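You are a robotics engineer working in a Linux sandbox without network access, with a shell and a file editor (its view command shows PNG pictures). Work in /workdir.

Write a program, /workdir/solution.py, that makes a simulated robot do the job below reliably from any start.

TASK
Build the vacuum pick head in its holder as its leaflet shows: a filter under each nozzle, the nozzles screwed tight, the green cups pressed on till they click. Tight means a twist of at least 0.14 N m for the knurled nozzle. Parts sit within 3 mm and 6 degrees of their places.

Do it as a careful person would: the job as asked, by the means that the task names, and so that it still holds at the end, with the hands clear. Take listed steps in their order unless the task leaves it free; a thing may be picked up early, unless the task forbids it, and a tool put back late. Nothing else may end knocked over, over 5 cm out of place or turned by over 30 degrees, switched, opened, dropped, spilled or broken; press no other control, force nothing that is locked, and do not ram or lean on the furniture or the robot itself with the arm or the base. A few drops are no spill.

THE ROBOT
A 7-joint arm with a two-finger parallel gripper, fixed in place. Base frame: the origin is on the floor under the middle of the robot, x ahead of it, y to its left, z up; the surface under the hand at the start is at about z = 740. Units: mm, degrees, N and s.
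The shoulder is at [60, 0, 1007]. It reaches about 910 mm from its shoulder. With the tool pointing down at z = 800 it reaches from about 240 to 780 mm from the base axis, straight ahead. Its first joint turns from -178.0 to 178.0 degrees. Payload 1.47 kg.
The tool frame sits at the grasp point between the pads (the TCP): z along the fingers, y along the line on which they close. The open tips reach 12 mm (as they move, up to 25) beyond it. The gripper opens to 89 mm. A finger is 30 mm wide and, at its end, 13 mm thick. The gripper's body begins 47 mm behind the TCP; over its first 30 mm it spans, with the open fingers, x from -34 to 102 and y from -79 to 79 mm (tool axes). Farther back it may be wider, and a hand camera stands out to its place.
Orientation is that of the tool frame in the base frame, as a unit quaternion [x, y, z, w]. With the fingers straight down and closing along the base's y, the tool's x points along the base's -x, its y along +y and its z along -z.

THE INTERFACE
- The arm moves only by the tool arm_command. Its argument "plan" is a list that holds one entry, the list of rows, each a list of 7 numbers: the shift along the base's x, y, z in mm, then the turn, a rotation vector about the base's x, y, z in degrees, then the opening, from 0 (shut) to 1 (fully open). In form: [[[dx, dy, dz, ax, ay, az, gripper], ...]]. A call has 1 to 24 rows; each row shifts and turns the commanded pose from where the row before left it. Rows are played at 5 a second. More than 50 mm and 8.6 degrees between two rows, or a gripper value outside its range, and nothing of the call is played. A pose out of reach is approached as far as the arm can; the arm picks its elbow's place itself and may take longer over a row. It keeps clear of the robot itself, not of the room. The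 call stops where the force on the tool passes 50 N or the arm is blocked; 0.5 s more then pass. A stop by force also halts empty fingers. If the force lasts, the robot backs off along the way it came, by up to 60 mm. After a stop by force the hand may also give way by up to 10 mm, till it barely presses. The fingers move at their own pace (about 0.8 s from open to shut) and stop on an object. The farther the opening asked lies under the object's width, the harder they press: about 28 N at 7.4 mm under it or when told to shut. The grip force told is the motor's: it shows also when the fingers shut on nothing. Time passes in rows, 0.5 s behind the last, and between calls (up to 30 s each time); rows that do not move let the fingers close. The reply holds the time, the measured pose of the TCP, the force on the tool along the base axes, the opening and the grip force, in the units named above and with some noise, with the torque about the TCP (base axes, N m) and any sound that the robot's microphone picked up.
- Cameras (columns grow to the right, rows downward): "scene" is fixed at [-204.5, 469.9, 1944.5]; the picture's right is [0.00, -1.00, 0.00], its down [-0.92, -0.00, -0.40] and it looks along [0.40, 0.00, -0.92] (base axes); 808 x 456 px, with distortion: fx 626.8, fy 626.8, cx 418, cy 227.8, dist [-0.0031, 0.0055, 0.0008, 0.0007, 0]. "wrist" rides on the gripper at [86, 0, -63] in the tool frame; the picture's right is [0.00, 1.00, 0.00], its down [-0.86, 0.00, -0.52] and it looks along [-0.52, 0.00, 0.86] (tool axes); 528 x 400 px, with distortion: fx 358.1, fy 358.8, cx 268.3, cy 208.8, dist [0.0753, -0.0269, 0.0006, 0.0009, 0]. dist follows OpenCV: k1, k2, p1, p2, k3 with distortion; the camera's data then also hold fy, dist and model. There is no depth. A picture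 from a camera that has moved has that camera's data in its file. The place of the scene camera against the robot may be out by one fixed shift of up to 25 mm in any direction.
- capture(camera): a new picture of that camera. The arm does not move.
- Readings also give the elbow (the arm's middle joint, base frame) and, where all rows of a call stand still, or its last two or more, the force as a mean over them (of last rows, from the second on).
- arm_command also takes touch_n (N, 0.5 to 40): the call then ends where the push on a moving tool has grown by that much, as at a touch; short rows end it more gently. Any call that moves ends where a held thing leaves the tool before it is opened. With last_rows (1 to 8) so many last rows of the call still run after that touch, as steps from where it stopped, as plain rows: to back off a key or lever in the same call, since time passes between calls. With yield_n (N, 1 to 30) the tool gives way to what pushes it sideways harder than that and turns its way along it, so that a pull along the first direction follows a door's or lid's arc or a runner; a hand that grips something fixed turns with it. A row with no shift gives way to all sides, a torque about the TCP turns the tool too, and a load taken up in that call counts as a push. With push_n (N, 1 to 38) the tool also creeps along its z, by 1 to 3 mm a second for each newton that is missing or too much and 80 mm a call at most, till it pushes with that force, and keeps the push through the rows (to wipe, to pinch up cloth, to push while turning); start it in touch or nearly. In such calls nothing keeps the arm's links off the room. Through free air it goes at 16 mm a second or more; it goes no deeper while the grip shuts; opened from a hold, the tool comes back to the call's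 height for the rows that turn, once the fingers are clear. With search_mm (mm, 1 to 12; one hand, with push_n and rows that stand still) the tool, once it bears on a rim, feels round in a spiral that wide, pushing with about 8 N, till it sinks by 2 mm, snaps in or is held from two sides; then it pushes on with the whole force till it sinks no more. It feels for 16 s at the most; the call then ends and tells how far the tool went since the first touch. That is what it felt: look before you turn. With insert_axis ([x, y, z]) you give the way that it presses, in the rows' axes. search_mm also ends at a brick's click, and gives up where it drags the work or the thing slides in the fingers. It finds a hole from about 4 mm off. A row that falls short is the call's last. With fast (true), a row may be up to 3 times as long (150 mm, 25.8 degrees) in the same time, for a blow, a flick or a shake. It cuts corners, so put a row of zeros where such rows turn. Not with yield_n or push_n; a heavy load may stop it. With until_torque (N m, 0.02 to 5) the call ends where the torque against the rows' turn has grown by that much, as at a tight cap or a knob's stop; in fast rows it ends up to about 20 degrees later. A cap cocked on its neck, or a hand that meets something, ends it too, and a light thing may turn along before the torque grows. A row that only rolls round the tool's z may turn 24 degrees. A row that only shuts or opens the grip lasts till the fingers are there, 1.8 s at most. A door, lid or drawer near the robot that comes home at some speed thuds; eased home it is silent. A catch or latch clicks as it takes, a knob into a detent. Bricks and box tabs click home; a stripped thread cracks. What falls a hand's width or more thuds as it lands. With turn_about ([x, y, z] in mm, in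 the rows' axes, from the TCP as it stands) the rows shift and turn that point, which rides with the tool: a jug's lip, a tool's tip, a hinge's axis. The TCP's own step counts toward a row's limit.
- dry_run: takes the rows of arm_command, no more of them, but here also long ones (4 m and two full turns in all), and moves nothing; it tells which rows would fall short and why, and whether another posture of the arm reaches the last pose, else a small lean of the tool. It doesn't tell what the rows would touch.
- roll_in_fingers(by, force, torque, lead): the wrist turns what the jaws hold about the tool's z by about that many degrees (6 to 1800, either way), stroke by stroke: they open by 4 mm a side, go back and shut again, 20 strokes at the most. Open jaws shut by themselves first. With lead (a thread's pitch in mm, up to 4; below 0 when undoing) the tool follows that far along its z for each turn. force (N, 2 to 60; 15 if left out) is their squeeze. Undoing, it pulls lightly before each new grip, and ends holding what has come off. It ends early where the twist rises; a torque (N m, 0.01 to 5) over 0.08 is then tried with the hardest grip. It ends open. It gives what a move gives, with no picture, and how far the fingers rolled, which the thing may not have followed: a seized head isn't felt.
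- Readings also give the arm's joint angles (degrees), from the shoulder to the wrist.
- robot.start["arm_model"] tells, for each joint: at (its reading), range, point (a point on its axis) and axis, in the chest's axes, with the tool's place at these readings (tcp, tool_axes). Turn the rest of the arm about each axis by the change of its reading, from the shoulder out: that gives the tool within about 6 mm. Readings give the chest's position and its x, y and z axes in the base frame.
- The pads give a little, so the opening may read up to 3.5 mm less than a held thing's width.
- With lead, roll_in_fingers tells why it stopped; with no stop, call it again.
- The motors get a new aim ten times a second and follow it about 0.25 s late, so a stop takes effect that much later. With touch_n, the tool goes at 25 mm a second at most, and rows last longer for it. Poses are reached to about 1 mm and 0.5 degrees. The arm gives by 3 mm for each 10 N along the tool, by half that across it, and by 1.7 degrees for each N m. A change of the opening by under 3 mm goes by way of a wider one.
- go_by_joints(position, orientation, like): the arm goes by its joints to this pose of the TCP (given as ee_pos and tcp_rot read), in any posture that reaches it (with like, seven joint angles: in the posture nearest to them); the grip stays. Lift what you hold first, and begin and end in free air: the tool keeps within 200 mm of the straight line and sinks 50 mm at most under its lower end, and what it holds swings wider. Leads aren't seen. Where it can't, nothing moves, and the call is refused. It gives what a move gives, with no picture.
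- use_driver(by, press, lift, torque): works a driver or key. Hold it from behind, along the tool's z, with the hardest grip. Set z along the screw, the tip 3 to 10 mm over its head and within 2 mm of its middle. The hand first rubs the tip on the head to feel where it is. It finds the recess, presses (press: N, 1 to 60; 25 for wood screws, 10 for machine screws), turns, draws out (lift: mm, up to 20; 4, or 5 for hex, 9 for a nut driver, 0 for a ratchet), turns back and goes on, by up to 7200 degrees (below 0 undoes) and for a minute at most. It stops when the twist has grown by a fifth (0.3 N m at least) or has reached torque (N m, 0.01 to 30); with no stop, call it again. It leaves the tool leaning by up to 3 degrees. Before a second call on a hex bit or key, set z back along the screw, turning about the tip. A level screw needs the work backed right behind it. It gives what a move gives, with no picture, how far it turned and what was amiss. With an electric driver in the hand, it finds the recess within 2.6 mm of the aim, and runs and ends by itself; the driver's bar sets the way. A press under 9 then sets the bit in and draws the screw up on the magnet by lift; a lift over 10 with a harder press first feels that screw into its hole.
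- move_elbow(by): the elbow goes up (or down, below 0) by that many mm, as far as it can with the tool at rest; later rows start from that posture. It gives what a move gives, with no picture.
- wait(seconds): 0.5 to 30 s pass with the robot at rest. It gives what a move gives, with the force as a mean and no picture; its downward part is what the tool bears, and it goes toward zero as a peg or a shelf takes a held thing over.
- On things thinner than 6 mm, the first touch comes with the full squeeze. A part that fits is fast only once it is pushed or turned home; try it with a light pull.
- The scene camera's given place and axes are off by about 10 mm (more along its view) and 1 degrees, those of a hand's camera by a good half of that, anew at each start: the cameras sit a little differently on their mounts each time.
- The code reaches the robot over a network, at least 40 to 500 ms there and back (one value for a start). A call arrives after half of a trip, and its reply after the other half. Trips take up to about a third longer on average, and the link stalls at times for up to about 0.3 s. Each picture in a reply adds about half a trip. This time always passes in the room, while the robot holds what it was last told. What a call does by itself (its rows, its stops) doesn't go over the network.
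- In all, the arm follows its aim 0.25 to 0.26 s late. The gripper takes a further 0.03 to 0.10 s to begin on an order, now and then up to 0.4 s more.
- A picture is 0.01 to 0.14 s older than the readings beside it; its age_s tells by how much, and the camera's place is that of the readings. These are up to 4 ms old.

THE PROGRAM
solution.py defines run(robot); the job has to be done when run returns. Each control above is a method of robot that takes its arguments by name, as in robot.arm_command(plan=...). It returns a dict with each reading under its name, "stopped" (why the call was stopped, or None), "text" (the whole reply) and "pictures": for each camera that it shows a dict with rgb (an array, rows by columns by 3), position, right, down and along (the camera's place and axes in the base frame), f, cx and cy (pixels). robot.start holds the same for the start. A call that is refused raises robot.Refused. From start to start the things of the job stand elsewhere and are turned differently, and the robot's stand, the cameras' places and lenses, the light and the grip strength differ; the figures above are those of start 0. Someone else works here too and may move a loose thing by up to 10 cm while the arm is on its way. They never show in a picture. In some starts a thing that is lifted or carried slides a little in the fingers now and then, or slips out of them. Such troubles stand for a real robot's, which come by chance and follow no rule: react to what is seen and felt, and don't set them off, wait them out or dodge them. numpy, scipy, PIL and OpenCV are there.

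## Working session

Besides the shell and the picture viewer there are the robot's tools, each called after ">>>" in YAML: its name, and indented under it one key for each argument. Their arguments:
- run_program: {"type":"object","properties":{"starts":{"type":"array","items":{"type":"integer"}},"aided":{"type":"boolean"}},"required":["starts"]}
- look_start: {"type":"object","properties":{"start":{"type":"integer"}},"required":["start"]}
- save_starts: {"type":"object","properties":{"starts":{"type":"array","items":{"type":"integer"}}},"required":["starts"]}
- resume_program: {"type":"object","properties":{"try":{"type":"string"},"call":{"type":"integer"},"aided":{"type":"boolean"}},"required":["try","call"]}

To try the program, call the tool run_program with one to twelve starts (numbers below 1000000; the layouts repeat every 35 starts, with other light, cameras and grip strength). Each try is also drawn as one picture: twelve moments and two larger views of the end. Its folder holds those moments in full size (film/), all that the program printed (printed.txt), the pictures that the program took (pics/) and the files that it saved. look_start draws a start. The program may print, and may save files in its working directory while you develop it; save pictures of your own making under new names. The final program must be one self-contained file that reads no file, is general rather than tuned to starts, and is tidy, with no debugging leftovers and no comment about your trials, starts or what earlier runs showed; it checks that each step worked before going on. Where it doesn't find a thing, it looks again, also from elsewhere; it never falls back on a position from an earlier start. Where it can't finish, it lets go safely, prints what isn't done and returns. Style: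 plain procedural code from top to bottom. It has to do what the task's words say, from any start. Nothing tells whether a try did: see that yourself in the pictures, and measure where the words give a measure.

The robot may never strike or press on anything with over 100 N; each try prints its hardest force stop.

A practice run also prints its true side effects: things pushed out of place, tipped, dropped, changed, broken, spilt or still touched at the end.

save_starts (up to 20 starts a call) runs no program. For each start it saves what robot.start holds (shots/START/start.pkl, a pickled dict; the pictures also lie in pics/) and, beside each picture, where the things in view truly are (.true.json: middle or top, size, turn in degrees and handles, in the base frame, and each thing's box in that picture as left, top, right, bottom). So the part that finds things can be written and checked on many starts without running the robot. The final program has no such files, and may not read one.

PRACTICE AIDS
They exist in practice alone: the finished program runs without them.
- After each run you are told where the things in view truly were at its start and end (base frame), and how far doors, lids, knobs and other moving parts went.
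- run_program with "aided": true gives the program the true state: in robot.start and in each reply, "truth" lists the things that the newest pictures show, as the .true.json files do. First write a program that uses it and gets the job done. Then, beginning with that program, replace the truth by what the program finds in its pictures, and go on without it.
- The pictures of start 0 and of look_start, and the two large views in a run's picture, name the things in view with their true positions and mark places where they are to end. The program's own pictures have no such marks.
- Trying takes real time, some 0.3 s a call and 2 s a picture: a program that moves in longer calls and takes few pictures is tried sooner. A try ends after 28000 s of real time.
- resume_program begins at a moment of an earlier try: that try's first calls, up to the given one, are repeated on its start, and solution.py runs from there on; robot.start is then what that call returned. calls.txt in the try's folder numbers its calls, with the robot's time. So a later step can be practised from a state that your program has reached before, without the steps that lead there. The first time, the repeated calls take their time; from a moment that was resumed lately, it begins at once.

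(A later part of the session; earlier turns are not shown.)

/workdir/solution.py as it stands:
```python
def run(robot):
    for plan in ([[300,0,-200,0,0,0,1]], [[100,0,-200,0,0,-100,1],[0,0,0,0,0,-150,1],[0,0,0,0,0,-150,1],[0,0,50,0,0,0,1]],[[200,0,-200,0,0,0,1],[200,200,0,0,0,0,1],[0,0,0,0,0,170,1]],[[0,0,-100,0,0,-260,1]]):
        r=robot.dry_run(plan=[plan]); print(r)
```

```bash
cd /workdir; cat tmp/c2.py; cat tmp/h1.py; cat tmp/m.py; cat shots/0/pics/000_scene.true.json
```

```text
import sys; sys.path.insert(0,'tmp')
from geo import *
V=loadlog('runs/005_start10/log.pkl')
H=V[:9]
names='pl pw pz s sz hr hz sx st sw z1 ci z2'.split()
d0=np.array([110,42,10,30,22,20.5,20,65,9,26,40,17,48.])
def boxes(d):
    pl,pw,pz,s,sz,hr,hz,sx,st,sw,z1,ci,z2=d
    B=[([-pl,-pw,0],[pl,pw,pz]),([-s,-s,pz],[s,s,sz])]
    for k in(-1,1):
        B+=[([k*sx-st,-sw,pz],[k*sx+st,sw,z1]),([k*sx-st,-sw,z1],[k*sx+st,-ci,z2]),([k*sx-st,ci,z1],[k*sx+st,sw,z2])]
    return np.array(B,float)
def samples(d):
    B=boxes(d); P=[];T=[];N1=[];N2=[];ID=[]; I=np.eye(3)
    B0=boxes(d0)
    for b,(lo,hi) in enumerate(B):
        for ax in range(3):
            a1,a2=(ax+1)%3,(ax+2)%3
            n=max(2,int((B0[b,1,ax]-B0[b,0,ax])/3))
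            for s1 in(0,1):
                for s2 in (0,1):
                    for t in np.linspace(0,1,n+2)[1:-1]:
                        p=np.zeros(3); p[ax]=lo[ax]+t*(hi[ax]-lo[ax]); p[a1]=B[b,s1,a1]; p[a2]=B[b,s2,a2]
                        P.append(p);T.append(I[ax]);N1.append(I[a1]*(2*s1-1));N2.append(I[a2]*(2*s2-1));ID.append(b)
    for a in np.linspace(0,2*np.pi,40,endpoint=False):
        u=np.array([np.cos(a),np.sin(a),0]); t=np.array([-u[1],u[0],0])
        P.append(u*d[5]+[0,0,d[6]]);T.append(t);N1.append(-u);N2.append(np.array([0,0,1.]));ID.append(99)
        P.append(u*d[5]+[0,0,d[2]]);T.append(t);N1.append(-u);N2.append(np.array([0,0,-1.]));ID.append(98)
    return [np.array(x) for x in(P,T,N1,N2,ID)]
def hits(o,P,B,tmax=np.inf):
    D=P-o
    t0=(B[None,:,0]-o)/D[:,None]; t1=(B[None,:,1]-o)/D[:,None]
    a=np.minimum(t0,t1).max(2); b=np.maximum(t0,t1).min(2)
    return (a<b)&(a<tmax)
def world(P,p): return Rot.from_euler('z',p[2],degrees=True).apply(P)+[p[0],p[1],p[3]]
def measure(v,cal,pose,d,rng):
    P,T,N1,N2,ID=samples(d); B=boxes(d)
    o=Rot.from_euler('z',-pose[2],degrees=True).apply(campose(v,cal)[0]-[pose[0],pose[1],pose[3]])
    f1=((o-P)*N1).sum(1); f2=((o-P)*N2).sum(1)
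    ok=(f1*f2<0)&(np.minimum(abs(f1),abs(f2))>8)
    out=N1+N2
    h=hits(o,P+out*1.0,B[1:]); 
    h[ID>90,0]=False
    ok&=~h.any(1)
    # hole: ray passes the opposite rim
    D=P-o
    for i,z in((98,d[6]),(99,d[2])):
        q=o+D*((z-o[2])/D[:,2])[:,None]; ok&=~((ID==i)&(np.hypot(q[:,0],q[:,1])>d[5]-0.7))
    idx=np.where(ok)[0]
    uv=project(v,world(P[idx],pose),cal); t=project(v,world(P[idx]+T[idx]*.1,pose),cal)-uv
    n=np.c_[-t[:,1],t[:,0]]; n/=np.linalg.norm(n,axis=1)[:,None]
    n*=np.sign(((project(v,world(P[idx]+out[idx]*.1,pose),cal)-uv)*n).sum(1))[:,None]
    s=np.arange(-rng-1,rng+1.01,0.25)
    q=uv[:,None]+s[None,:,None]*n[:,None]
    im=v['rgb'].astype(np.float32)
    lum=cv2.GaussianBlur(im[...,0],(0,0),0.7); blue=cv2.GaussianBlur((im[...,2]-im[...,1])/(im.sum(2)+30)*600,(0,0),0.7)
    pr=np.where((ID[idx]==0)[:,None],map_coordinates(blue,[q[...,1],q[...,0]],order=3),map_coordinates(lum,[q[...,1],q[...,0]],order=3))
    g=pr[:,:-4]-pr[:,4:]; k=g.argmax(1); gm=g.max(1); kk=np.clip(k,1,g.shape[1]-2); r=np.arange(len(k))
    a,b,c=g[r,kk-1],g[r,kk],g[r,kk+1]
    off=s[2:-2][kk]+0.25*0.5*(a-c)/(a-2*b+c-1e-9)
    good=(gm>12)&(k==kk)&(uv>5).all(1)&(uv<[523,395]).all(1)
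    return idx[good],(uv+off[:,None]*n)[good],n[good],ID[idx][good]
c=np.load('tmp/cal0.npy')
x=np.r_[c[:6],c[6:9],740,d0]
for rng in(7,5,3,2,2):
    M=[measure(v,x[:6],x[6:10],x[10:],rng) for v in H]
    def res(x):
        P=world(samples(x[10:])[0],x[6:10])
        return np.concatenate([((project(v,P[m[0]],x[:6])-m[1])*m[2]).sum(1) for v,m in zip(H,M)]+[[(x[9]-740)*0.3,(x[21]-17)*1]])
    s=least_squares(res,x,loss='cauchy',f_scale=0.4); x=s.x; r=res(x)
    print(rng,len(r),np.median(abs(r)).round(3),x[:10].round(2),dict(zip(names,x[10:].round(2).tolist())))
print(np.sqrt(np.diag(np.linalg.inv(s.jac.T@s.jac))).round(2)*0.3)
np.save('tmp/cal1.npy',x)
P=world(samples(x[10:])[0],x[6:10]); ims=[]
for v,m in zip(H,M):
    r=((project(v,P[m[0]],x[:6])-m[1])*m[2]).sum(1); print([ (int(i),round(float(np.median(r[m[3]==i])),2)) for i in np.unique(m[3])])
    im=cv2.resize(v['rgb'][:,:,::-1],None,fx=2,fy=2,interpolation=cv2.INTER_CUBIC)
    for q,e in zip(project(v,P[m[0]],x[:6]),r): cv2.circle(im,tuple(np.round(q*2+.5).astype(int)),1,(0,0,255) if abs(e)>.5 else (0,255,255),-1)
    ims.append(im[:680,100:960])
cv2.imwrite('tmp/a.png',np.vstack([np.hstack([ims[1],ims[3]]),np.hstack([ims[6],ims[8]])]))
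import sys,json; sys.path.insert(0,'tmp')
from geo import *
import time
Z6=np.zeros(6)
def ortho(v,img,c,yaw,z,w,h,res):
    a,b=np.meshgrid(np.arange(-w,w,res),np.arange(-h,h,res)); cs,sn=np.cos(np.radians(yaw)),np.sin(np.radians(yaw))
    P=np.stack([c[0]+a*cs-b*sn,c[1]+a*sn+b*cs,a*0+z],-1)
    q=project(v,P,Z6).astype(np.float32)
    return cv2.remap(img,q[...,0],q[...,1],cv2.INTER_LINEAR)
out={};ims=[]
for i in range(35):
    d=pickle.load(open(f'shots/{i}/start.pkl','rb')); v=mkview(d['pictures']['scene'])
    c=onplane(v,[v['c']],750,Z6)[0]
    im=v['rgb'].astype(np.float32); s=im.sum(2)+30
    blue=np.clip(((im[...,2]-im[...,0])/s-0.05)/0.08,0,1)*np.clip(((im[...,2]-im[...,1])/s-0.01)/0.04,0,1)
    O=ortho(v,blue,c,0,750,450,450,3)
    best=(-9,)
    a,b=np.meshgrid(np.arange(-141,142,3),np.arange(-141,142,3))
    for yaw in range(0,180,3):
        cs,sn=np.cos(np.radians(yaw)),np.sin(np.radians(yaw)); u=abs(a*cs+b*sn); w=abs(-a*sn+b*cs)
        plate=(u<110)&(w<42); white=((u<30)&(w<30)&(np.hypot(u,w)>21))|((abs(u-66)<9)&(w<26)); ring=(u<125)&(w<57)&~plate
        T=(plate&~white)/ (plate&~white).sum()-ring/ring.sum()-0.5*white/white.sum()
        R=cv2.filter2D(O,-1,T.astype(np.float32)); k=np.unravel_index(R.argmax(),R.shape)
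        if R.max()>best[0]: best=(R.max(),c[0]-450+3*k[1],c[1]-450+3*k[0],yaw)
    sc,x,y,yaw=best
    if -np.sin(np.radians(yaw))*(x-60)+np.cos(np.radians(yaw))*y<0: yaw-=180
    out[i]=(x,y,yaw)
    Rm=Rot.from_euler('z',-yaw,degrees=True)
    th=json.load(open(f'shots/{i}/pics/000_scene.true.json'))['things']
    lea=[(Rm.apply(np.array(t['centre'])-[x,y,0]).round(),t['yaw']-yaw) for t in th if 'leaf' in t['name']]
    far=max(np.hypot(t['centre'][0]-60,t['centre'][1]) for t in th if t['name'].split()[-1] in('body','cup','filter','nozzle'))
    print(i,'%.2f'%sc,round(x),round(y),yaw,'aim off',round(np.hypot(x-c[0],y-c[1])),'r',round(np.hypot(x-60,y)),'shoulder',Rm.apply([60-x,-y,0]).round()[:2],'start',Rm.apply(np.array(d['ee_pos'])-[x,y,0]).round(),'far',round(far),lea)
    o=ortho(v,v['rgb'][:,:,::-1].copy(),(x,y),yaw,745,450,330,3)[::-1].copy(); cv2.putText(o,str(i),(3,16),0,.6,(0,0,255),2); ims.append(o)
pickle.dump(out,open('tmp/holders.pkl','wb'))
ims.append(ims[0]*0)
cv2.imwrite('tmp/a.png',np.vstack([np.hstack(ims[k:k+6]) for k in range(0,36,6)]))
import sys,cv2,numpy as np
# m.py out cols scale files...
out,cols,sc=sys.argv[1],int(sys.argv[2]),float(sys.argv[3])
ims=[]
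for f in sys.argv[4:]:
    crop=None
    if ':' in f:
        f,c=f.split(':'); crop=list(map(int,c.split(',')))
    im=cv2.imread(f)
    if crop: im=im[crop[1]:crop[3],crop[0]:crop[2]]
    im=cv2.resize(im,None,fx=sc,fy=sc,interpolation=cv2.INTER_CUBIC if sc>1 else cv2.INTER_AREA)
    cv2.putText(im,f.split('/')[-1][:-4],(3,14),0,0.45,(0,0,255),1)
    ims.append(im)
h=max(i.shape[0] for i in ims);w=max(i.shape[1] for i in ims)
ims=[np.pad(i,((0,h-i.shape[0]),(0,w-i.shape[1]),(0,0))) for i in ims]
while len(ims)%cols: ims.append(ims[0]*0)
cv2.imwrite(out,np.vstack([np.hstack(ims[k:k+cols]) for k in range(0,len(ims),cols)]))
{"time_s": 0.0, "things": [{"name": "pick head body", "centre": [338.0, 554.0, 769.0], "size": [160.0, 40.0, 58.0], "yaw": 28.0, "tilt": 0, "foot_top_z": [740.0, 798.0], "box": [355, 164, 404, 237]}, {"name": "bronze filter", "centre": [177.0, 493.0, 752.0], "size": [12.0, 12.0, 24.0], "yaw": 95.0, "tilt": 0, "foot_top_z": [740.0, 764.0], "box": [405, 275, 411, 284]}, {"name": "bronze filter", "centre": [314.0, 670.0, 752.0], "size": [12.0, 12.0, 24.0], "yaw": -174.0, "tilt": 0, "foot_top_z": [740.0, 764.0], "box": [319, 211, 327, 220]}, {"name": "bronze filter", "centre": [79.0, 463.0, 752.0], "size": [12.0, 12.0, 24.0], "yaw": -160.0, "tilt": 0, "foot_top_z": [740.0, 764.0], "box": [421, 323, 426, 331]}, {"name": "knurled nozzle", "centre": [217.0, 421.0, 764.0], "size": [30.0, 30.0, 49.0], "yaw": -98.0, "tilt": 0, "foot_top_z": [740.0, 789.0], "box": [436, 251, 451, 269]}, {"name": "suction cup", "centre": [306.0, 317.0, 753.0], "size": [21.0, 21.0, 26.0], "yaw": 79.0, "tilt": 0, "foot_top_z": [740.0, 766.0], "box": [488, 212, 500, 225]}, {"name": "knurled nozzle", "centre": [152.0, 533.0, 764.0], "size": [30.0, 30.0, 49.0], "yaw": -14.0, "tilt": 0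, "foot_top_z": [740.0, 789.0], "box": [380, 282, 395, 300]}, {"name": "suction cup", "centre": [207.0, 347.0, 753.0], "size": [21.0, 21.0, 26.0], "yaw": 164.0, "tilt": 0, "foot_top_z": [740.0, 766.0], "box": [476, 257, 487, 270]}, {"name": "knurled nozzle", "centre": [463.0, 511.0, 764.0], "size": [30.0, 30.0, 49.0], "yaw": -110.0, "tilt": 0, "foot_top_z": [740.0, 789.0], "box": [394, 143, 408, 162]}, {"name": "suction cup", "centre": [357.0, 424.0, 763.0], "size": [21.0, 21.0, 26.0], "yaw": -150.0, "tilt": 0, "foot_top_z": [750.0, 776.0], "box": [436, 188, 447, 201]}]}
```

View /workdir/start0/pics/000_scene.png

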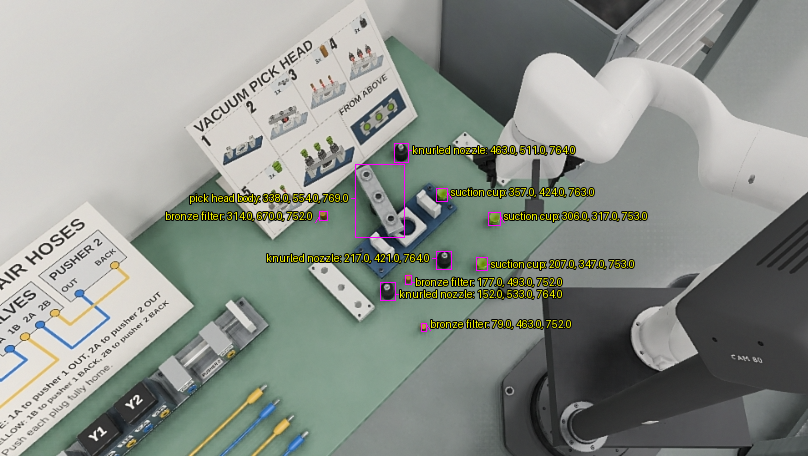

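```bash
cd /workdir; ls runs/005_start10/pics | head -40; python3 tmp/m.py tmp/a.png 3 1 $(ls runs/005_start10/pics/*wrist.png | head -9)
```

```text
000_scene.json
000_scene.png
000_wrist.json
000_wrist.png
003_wrist.json
003_wrist.png
007_wrist.json
007_wrist.png
010_wrist.json
010_wrist.png
014_wrist.json
014_wrist.png
018_wrist.json
018_wrist.png
022_wrist.json
022_wrist.png
025_wrist.json
025_wrist.png
029_wrist.json
029_wrist.png
033_wrist.json
033_wrist.png
036_wrist.json
036_wrist.png
040_wrist.json
040_wrist.png
044_wrist.json
044_wrist.png
047_wrist.json
047_wrist.png
051_wrist.json
051_wrist.png
055_wrist.json
055_wrist.png
058_wrist.json
058_wrist.png
062_wrist.json
062_wrist.png
066_wrist.json
066_wrist.png
```

View /workdir/tmp/a.png

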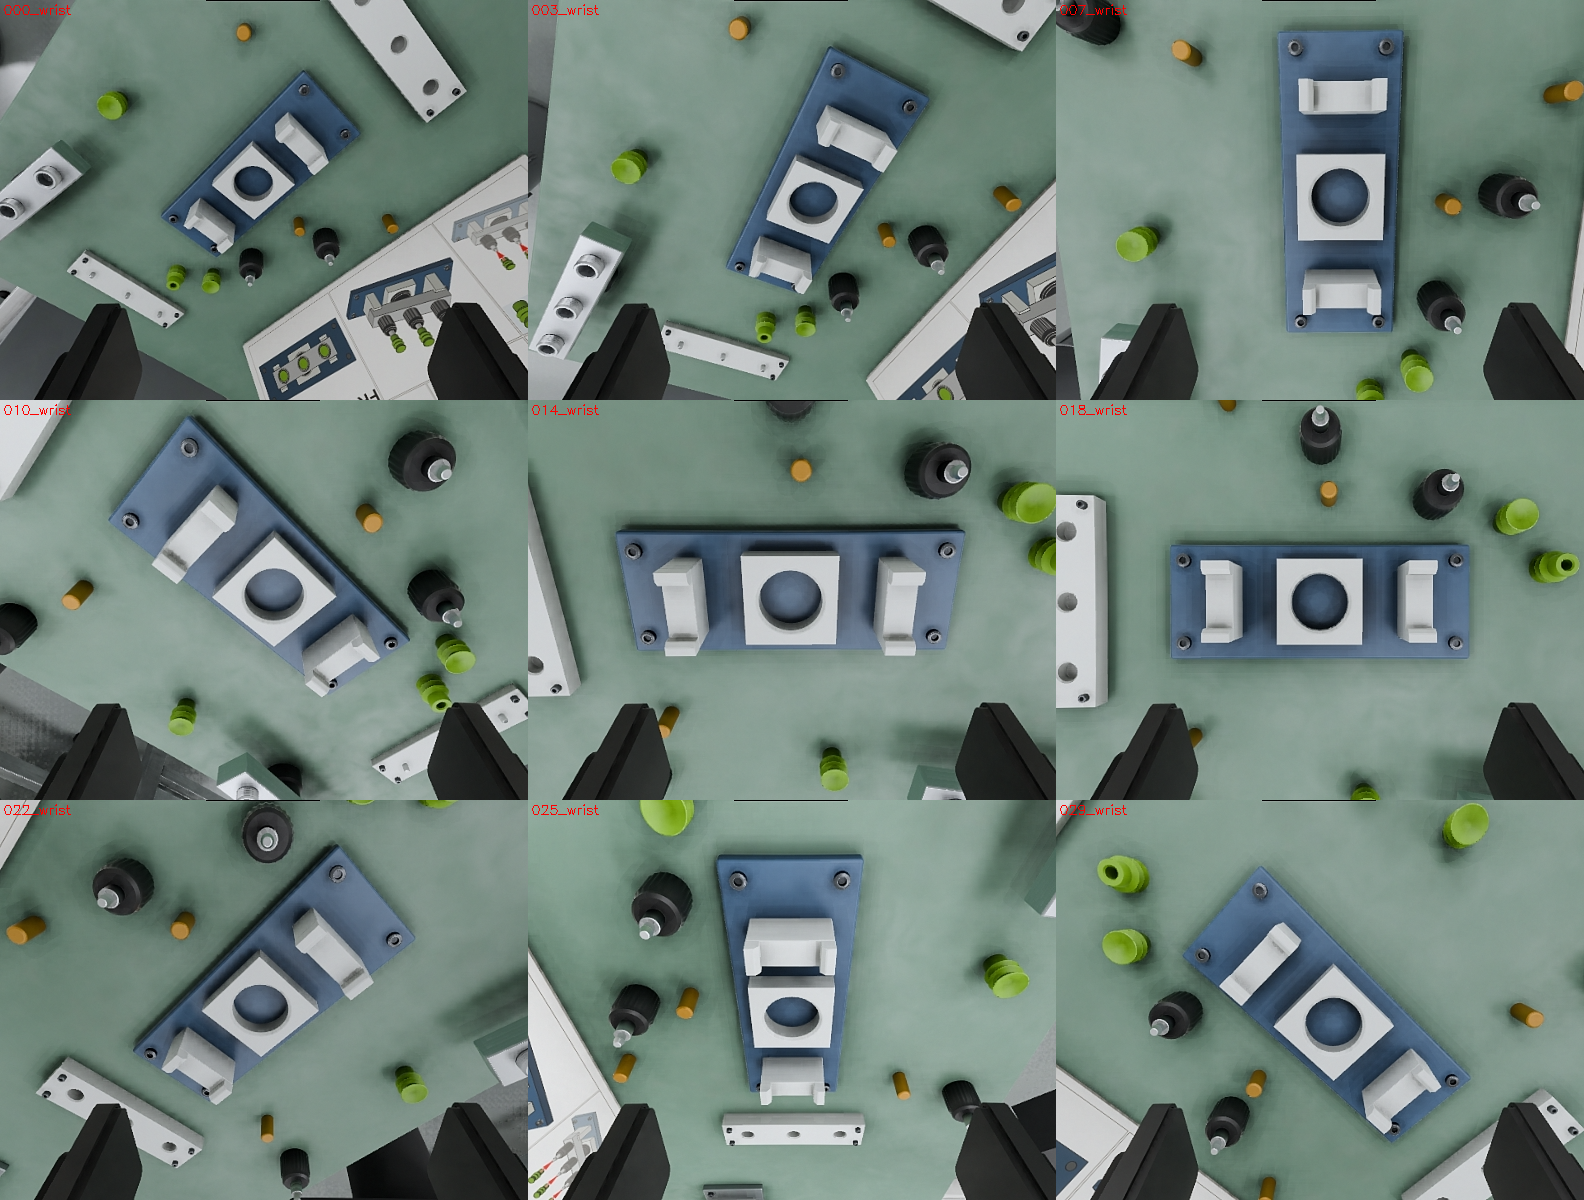

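```bash
cd /workdir; cat > tmp/st.py <<'E'
import json,pickle,numpy as np,cv2
H=pickle.load(open('tmp/holders.pkl','rb'))
ims=[]
for i in range(35):
    th={}
    for cam in('scene','wrist'):
        for t in json.load(open(f'shots/{i}/pics/000_{cam}.true.json'))['things']: th[tuple(t['centre'])]=t
    th=[t for t in th.values() if t['name'].split()[-1] in('body','cup','filter','nozzle')]
    b=[t for t in th if 'body' in t['name']]
    s=''
    if b:
        b=b[0]; c=np.array(b['centre'][:2])-[60,0]; be=np.degrees(np.arctan2(c[1],c[0]))
        s='body r %d bar-vs-radial %d tilt %s'%(np.hypot(*c),(b['yaw']-be+90)%180-90,b['tilt'])
    sm=[t for t in th if 'body' not in t['name']]
    P=np.array([t['centre'][:2] for t in sm]); r=np.array([t['size'][0]/2 for t in sm])
    D=np.linalg.norm(P[:,None]-P[None],axis=2)-r[:,None]-r[None]+np.eye(len(P))*999
    rr=np.hypot(P[:,0]-60,P[:,1])
    print(i,len(th),s,'| min gap %d'%D.min(),'far',[(t['name'].split()[-1][0],int(x)) for t,x in zip(sm,rr) if x>700],'near %d'%rr.min())
E
python3 tmp/st.py; cat runs/005_start10/pics/003_wrist.json; python3 -c "
import pickle;d=pickle.load(open('shots/0/start.pkl','rb'));print(d.keys());print(d['arm_model'])"
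```

```text
0 10 body r 619 bar-vs-radial -35 tilt 0 | min gap 26 far [('f', 716)] near 376
1 10 body r 657 bar-vs-radial -73 tilt 0 | min gap 56 far [('c', 748)] near 337
2 10 body r 374 bar-vs-radial -78 tilt 0 | min gap 22 far [] near 382
3 10 body r 505 bar-vs-radial 89 tilt 0 | min gap 34 far [('f', 739)] near 475
4 10 body r 383 bar-vs-radial -60 tilt 0 | min gap 25 far [] near 267
5 10 body r 496 bar-vs-radial -52 tilt 0 | min gap 34 far [('n', 706), ('n', 701), ('n', 744)] near 460
6 10 body r 478 bar-vs-radial 59 tilt 0 | min gap 26 far [] near 410
7 10 body r 631 bar-vs-radial -86 tilt 0 | min gap 18 far [] near 382
8 10 body r 485 bar-vs-radial -25 tilt 0 | min gap 29 far [('f', 794), ('c', 734)] near 469
9 10 body r 510 bar-vs-radial 68 tilt 0 | min gap 30 far [('f', 814), ('f', 715), ('c', 710)] near 452
10 10 body r 484 bar-vs-radial -56 tilt 0 | min gap 19 far [] near 353
11 10 body r 504 bar-vs-radial 54 tilt 0 | min gap 22 far [('f', 715), ('n', 799), ('c', 740)] near 493
12 10 body r 476 bar-vs-radial 35 tilt 0 | min gap 53 far [('f', 705), ('c', 733)] near 439
13 10 body r 458 bar-vs-radial -10 tilt 0 | min gap 30 far [('f', 719)] near 444
14 10 body r 481 bar-vs-radial 30 tilt 0 | min gap 31 far [('c', 714)] near 458
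15 10 body r 441 bar-vs-radial 59 tilt 0 | min gap 30 far [('c', 710), ('n', 784)] near 467
16 10 body r 392 bar-vs-radial 57 tilt 0 | min gap 35 far [('c', 736), ('c', 816)] near 439
17 10 body r 426 bar-vs-radial -40 tilt 0 | min gap 29 far [] near 365
18 10 body r 505 bar-vs-radial -14 tilt 0 | min gap 18 far [('c', 753)] near 466
19 10 body r 687 bar-vs-radial 73 tilt 0 | min gap 26 far [('f', 702), ('c', 708)] near 457
20 10 body r 465 bar-vs-radial -60 tilt 0 | min gap 36 far [('c', 722)] near 427
21 10 body r 533 bar-vs-radial -13 tilt 0 | min gap 37 far [('f', 720), ('f', 763)] near 393
22 10 body r 366 bar-vs-radial 46 tilt 0 | min gap 33 far [] near 401
23 10 body r 594 bar-vs-radial 8 tilt 0 | min gap 34 far [('n', 750), ('c', 726)] near 467
24 10 body r 708 bar-vs-radial -30 tilt 0 | min gap 48 far [] near 352
25 10 body r 416 bar-vs-radial -67 tilt 0 | min gap 51 far [] near 348
26 10 body r 585 bar-vs-radial -10 tilt 0 | min gap 34 far [] near 351
27 10 body r 421 bar-vs-radial 86 tilt 0 | min gap 31 far [] near 346
28 10 body r 445 bar-vs-radial -82 tilt 0 | min gap 21 far [] near 378
29 10 body r 427 bar-vs-radial 62 tilt 0 | min gap 35 far [] near 488
30 10 body r 427 bar-vs-radial -24 tilt 0 | min gap 39 far [] near 327
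31 10 body r 672 bar-vs-radial -11 tilt 0 | min gap 21 far [('n', 710), ('c', 731), ('c', 751)] near 437
32 10 body r 530 bar-vs-radial -26 tilt 0 | min gap 35 far [('c', 811)] near 378
33 10 body r 703 bar-vs-radial 47 tilt 0 | min gap 40 far [('f', 771), ('c', 786)] near 443
34 10 body r 385 bar-vs-radial -83 tilt 0 | min gap 39 far [('c', 706)] near 377
{"position": [388.5, 292.8, 1020.8], "right": [0.3376, 0.9413, -0.0004], "down": [0.8043, -0.2882, 0.5196], "along": [0.489, -0.1757, -0.8544], "f": 358.1, "cx": 268.3, "cy": 208.8, "fy": 358.8, "dist": [0.0753, -0.0269, 0.0006, 0.0009, 0], "model": "radial", "age_s": 0.111}dict_keys(['stopped', 'text', 'time', 'ee_pos', 'tcp_rot', 'wrist_force', 'wrist_torque', 'grip_width', 'grip_force', 'joint angles', 'elbow', 'chest position', 'chest axes', 'pictures', 'arm_model'])
{'at': [56.05, -22.12, -0.13, 129.76, -0.05, 72.36, -124.04], 'range': [[-175.0, 175.0], [-116.0, 118.0], [-175.0, 175.0], [-3.0, 181.0], [-175.0, 175.0], [-95.0, 178.0], [-175.0, 175.0]], 'point': [[60.0, 0.0, 0.0], [60.0, 0.0, 0.0], [-1.6, -91.5, 271.4], [25.6, -51.3, 291.2], [221.6, 238.6, 261.3], [221.6, 238.6, 261.3], [264.1, 301.6, 164.3]], 'axis': [[0.0, 0.0, 1.0], [-0.8296, 0.5584, 0.0], [-0.2103, -0.3124, 0.9264], [-0.8284, 0.5601, 0.0008], [0.5336, 0.7896, -0.303], [-0.8286, 0.5599, 0.0], [0.0, 0.0, -1.0]], 'slides': [False, False, False, False, False, False, False], 'tcp': [264.1, 301.6, 14.5], 'tool_axes': [[-1.0, 0.0002, 0.0], [0.0002, 1.0, 0.0], [0.0, 0.0, -1.0]]}
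```

```bash
cd /workdir; mkdir -p src; cat > src/a_base.py <<'E'
import cv2
import numpy as np
from scipy.ndimage import map_coordinates
from scipy.optimize import least_squares, minimize
from scipy.spatial.transform import Rotation

UP = np.array([0.0, 0.0, 1.0])
SHOULDER = np.array([60.0, 0.0, 1007.0])
BENCH = 740.0
CAMERA = np.array([86.0, 0.0, -63.0])
CAMERA_ALONG = np.array([-0.517, 0.0, 0.856])


def unit(v):
    return v / (np.linalg.norm(v) + 1e-12)


def turn(axis, degrees):
    return Rotation.from_rotvec(np.asarray(axis, float) * degrees, degrees=True).as_matrix()


def angle_between(a, b):
    return np.degrees(np.arccos(np.clip(unit(a) @ unit(b), -1, 1)))


def swing(a, b):
    """The shortest rotation that takes direction a to direction b."""
    axis = np.cross(a, b)
    return turn(unit(axis) if axis.any() else [1, 0, 0], angle_between(a, b))


def heading(v):
    return np.degrees(np.arctan2(v[1], v[0]))


def tool_axes(yaw, along=-UP):
    """Tool pointing along a direction; the hand camera looks toward yaw."""
    return swing(-UP, along) @ turn(UP, yaw) @ np.diag([-1.0, 1.0, -1.0])


def tool_yaw(p, R):
    """The yaw of a tool pose, counted within the range of the last joint."""
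    yaw = heading(-swing(R[:, 2], -UP) @ R[:, 0])
    bearing = heading(p - SHOULDER)
    return bearing - (bearing - yaw) % 360


def leaning(p, degrees):
    """The direction of a tool at p that leans so that it points away from the robot."""
    out = unit((p - SHOULDER) * [1, 1, 0])
    return out * np.sin(np.radians(degrees)) - UP * np.cos(np.radians(degrees))


def stretch(p, R):
    """The distance from the shoulder to the wrist joint."""
    d = p - 247 * R[:, 2] - SHOULDER
    along = d @ R[:, 2]
    return np.hypot(along, np.sqrt(d @ d - along ** 2) - 76)


def pose(w):
    return np.array(w['reply']['ee_pos'], float), Rotation.from_quat(w['reply']['tcp_rot']).as_matrix()


def rows_to(w, p, R, step=45.0):
    """Rows from the present pose to the given one, turning the way that the last joint allows."""
    p0, R0 = pose(w)
    yaw0, yaw1 = tool_yaw(p0, R0), tool_yaw(p, R)
    spin = abs(yaw1 - yaw0) + angle_between(R0[:, 2], R[:, 2])
    n = int(max(np.linalg.norm(p - p0) / step, spin / 8)) + 1
    rows, before = [], R0
    for s in np.arange(1, n + 1) / n:
        now = tool_axes(yaw0 + s * (yaw1 - yaw0), R0[:, 2] + s * (R[:, 2] - R0[:, 2]))
        rows.append([*(p - p0) / n, *Rotation.from_matrix(now @ before.T).as_rotvec(degrees=True), w['grip']])
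        before = now
    return rows


def play(w, rows, **options):
    rows = np.array(rows, float).tolist()
    for k in range(0, len(rows), 24):
        w['reply'] = w['robot'].arm_command(plan=[rows[k:k + 24]], **options)
        if w['reply']['stopped']:
            return False
    return True


def still(w, count):
    return [[0, 0, 0, 0, 0, 0, w['grip']]] * count


def as_view(picture):
    u, _, vt = np.linalg.svd(np.array([picture['right'], picture['down'], picture['along']], float))
    return dict(rgb=picture['rgb'], axes=u @ vt, place=np.array(picture['position'], float),
                f=np.array([picture['f'], picture.get('fy', picture['f'])]),
                centre=np.array([picture['cx'], picture['cy']]),
                dist=np.array(picture.get('dist', np.zeros(5)), float))


def project(view, points):
    q = (points - view['place']) @ view['axes'].T
    depth = np.maximum(q[..., 2], 1.0)
    x, y = np.clip(q[..., 0] / depth, -1.2, 1.2), np.clip(q[..., 1] / depth, -1.2, 1.2)
    k1, k2, p1, p2, k3 = view['dist']
    r = x * x + y * y
    s = 1 + r * (k1 + r * (k2 + r * k3))
    return np.stack([x * s + 2 * p1 * x * y + p2 * (r + 2 * x * x),
                     y * s + p1 * (r + 2 * y * y) + 2 * p2 * x * y], -1) * view['f'] + view['centre']


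def on_level(view, pixel, z):
    d = np.append((np.array(pixel) - view['centre']) / view['f'], 1) @ view['axes']
    return view['place'] + d * (z - view['place'][2]) / d[2]


def rough_holder(view):
    v = view
    c = on_level(v, v['centre'], 750)
    im = v['rgb'].astype(np.float32); s = im.sum(2) + 30
    blue = np.clip(((im[..., 2] - im[..., 0]) / s - 0.05) / 0.08, 0, 1) * np.clip(((im[..., 2] - im[..., 1]) / s - 0.01) / 0.04, 0, 1)
    a, b = np.meshgrid(np.arange(-450, 450, 3), np.arange(-450, 450, 3))
    q = project(v, np.stack([c[0] + a, c[1] + b, a * 0 + 750], -1)).astype(np.float32)
    O = cv2.remap(blue, q[..., 0], q[..., 1], cv2.INTER_LINEAR)
    best = (-9,)
    a, b = np.meshgrid(np.arange(-141, 142, 3), np.arange(-141, 142, 3))
    for yaw in range(0, 180, 3):
        cs, sn = np.cos(np.radians(yaw)), np.sin(np.radians(yaw)); u = abs(a * cs + b * sn); w = abs(-a * sn + b * cs)
        plate = (u < 110) & (w < 42); white = ((u < 30) & (w < 30) & (np.hypot(u, w) > 21)) | ((abs(u - 66) < 9) & (w < 26)); ring = (u < 125) & (w < 57) & ~plate
        T = (plate & ~white) / (plate & ~white).sum() - ring / ring.sum() - 0.5 * white / white.sum()
        R = cv2.filter2D(O, -1, T.astype(np.float32)); k = np.unravel_index(R.argmax(), R.shape)
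        if R.max() > best[0]: best = (R.max(), c[0] - 450 + 3 * k[1], c[1] - 450 + 3 * k[0], yaw)
    sc, x, y, yaw = best
    if -np.sin(np.radians(yaw)) * (x - 60) + np.cos(np.radians(yaw)) * y < 0: yaw -= 180
    return np.array([x, y, BENCH]), yaw


def view_pose(target, yaw, distance, lean=0):
    """A tool pose in reach from which the hand camera looks at the target."""
    for lean in range(lean, 60, 5):
        R = tool_axes(yaw, leaning(target, lean))
        p = target - R @ (CAMERA + CAMERA_ALONG * distance)
        p[2] = max(p[2], BENCH + 240)
        if stretch(p, R) < 635:
            break
    return p, R
E
cat > src/dev_survey.py <<'E'

VIEWS = [(0,110,-50,400,0),(170,60,-80,400,0),(0,0,-90,340,0),(-190,0,-100,400,0),(-180,0,-170,400,15),(0,0,-180,340,25),(180,0,-190,400,15),(190,0,-260,400,0),(0,0,-270,340,0),(-170,60,-280,400,0),(0,110,-310,400,0)]
def run(robot):
    w = dict(robot=robot, reply=robot.start, grip=1.0)
    c, yaw = rough_holder(as_view(robot.start['pictures']['scene']))
    print('holder', c, yaw)
    H = turn(UP, yaw)
    P = [view_pose(c + H @ [u, v, 0], yaw + 90 + rel, d, lean) for u, v, rel, d, lean in VIEWS]
    P.sort(key=lambda x: tool_yaw(*x))
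    if tool_yaw(*pose(w)) > tool_yaw(*P[5]): P = P[::-1]
    for p, R in P:
        ok = play(w, rows_to(w, p, R) + still(w, 2))
        robot.capture(camera='wrist')
        q, Q = pose(w)
        print(ok, (H.T @ (p - c)).round(), 'lean', round(angle_between(R[:, 2], -UP)), 'err', (q - p).round(1), round(np.degrees(Rotation.from_matrix(Q @ R.T).magnitude()), 2), w['reply']['joint angles'], 'pred j7', round(heading(p - SHOULDER) - 180 - tool_yaw(p, R)))
E
cat src/a_base.py src/dev_survey.py > solution.py
```

```text
(no output)
```

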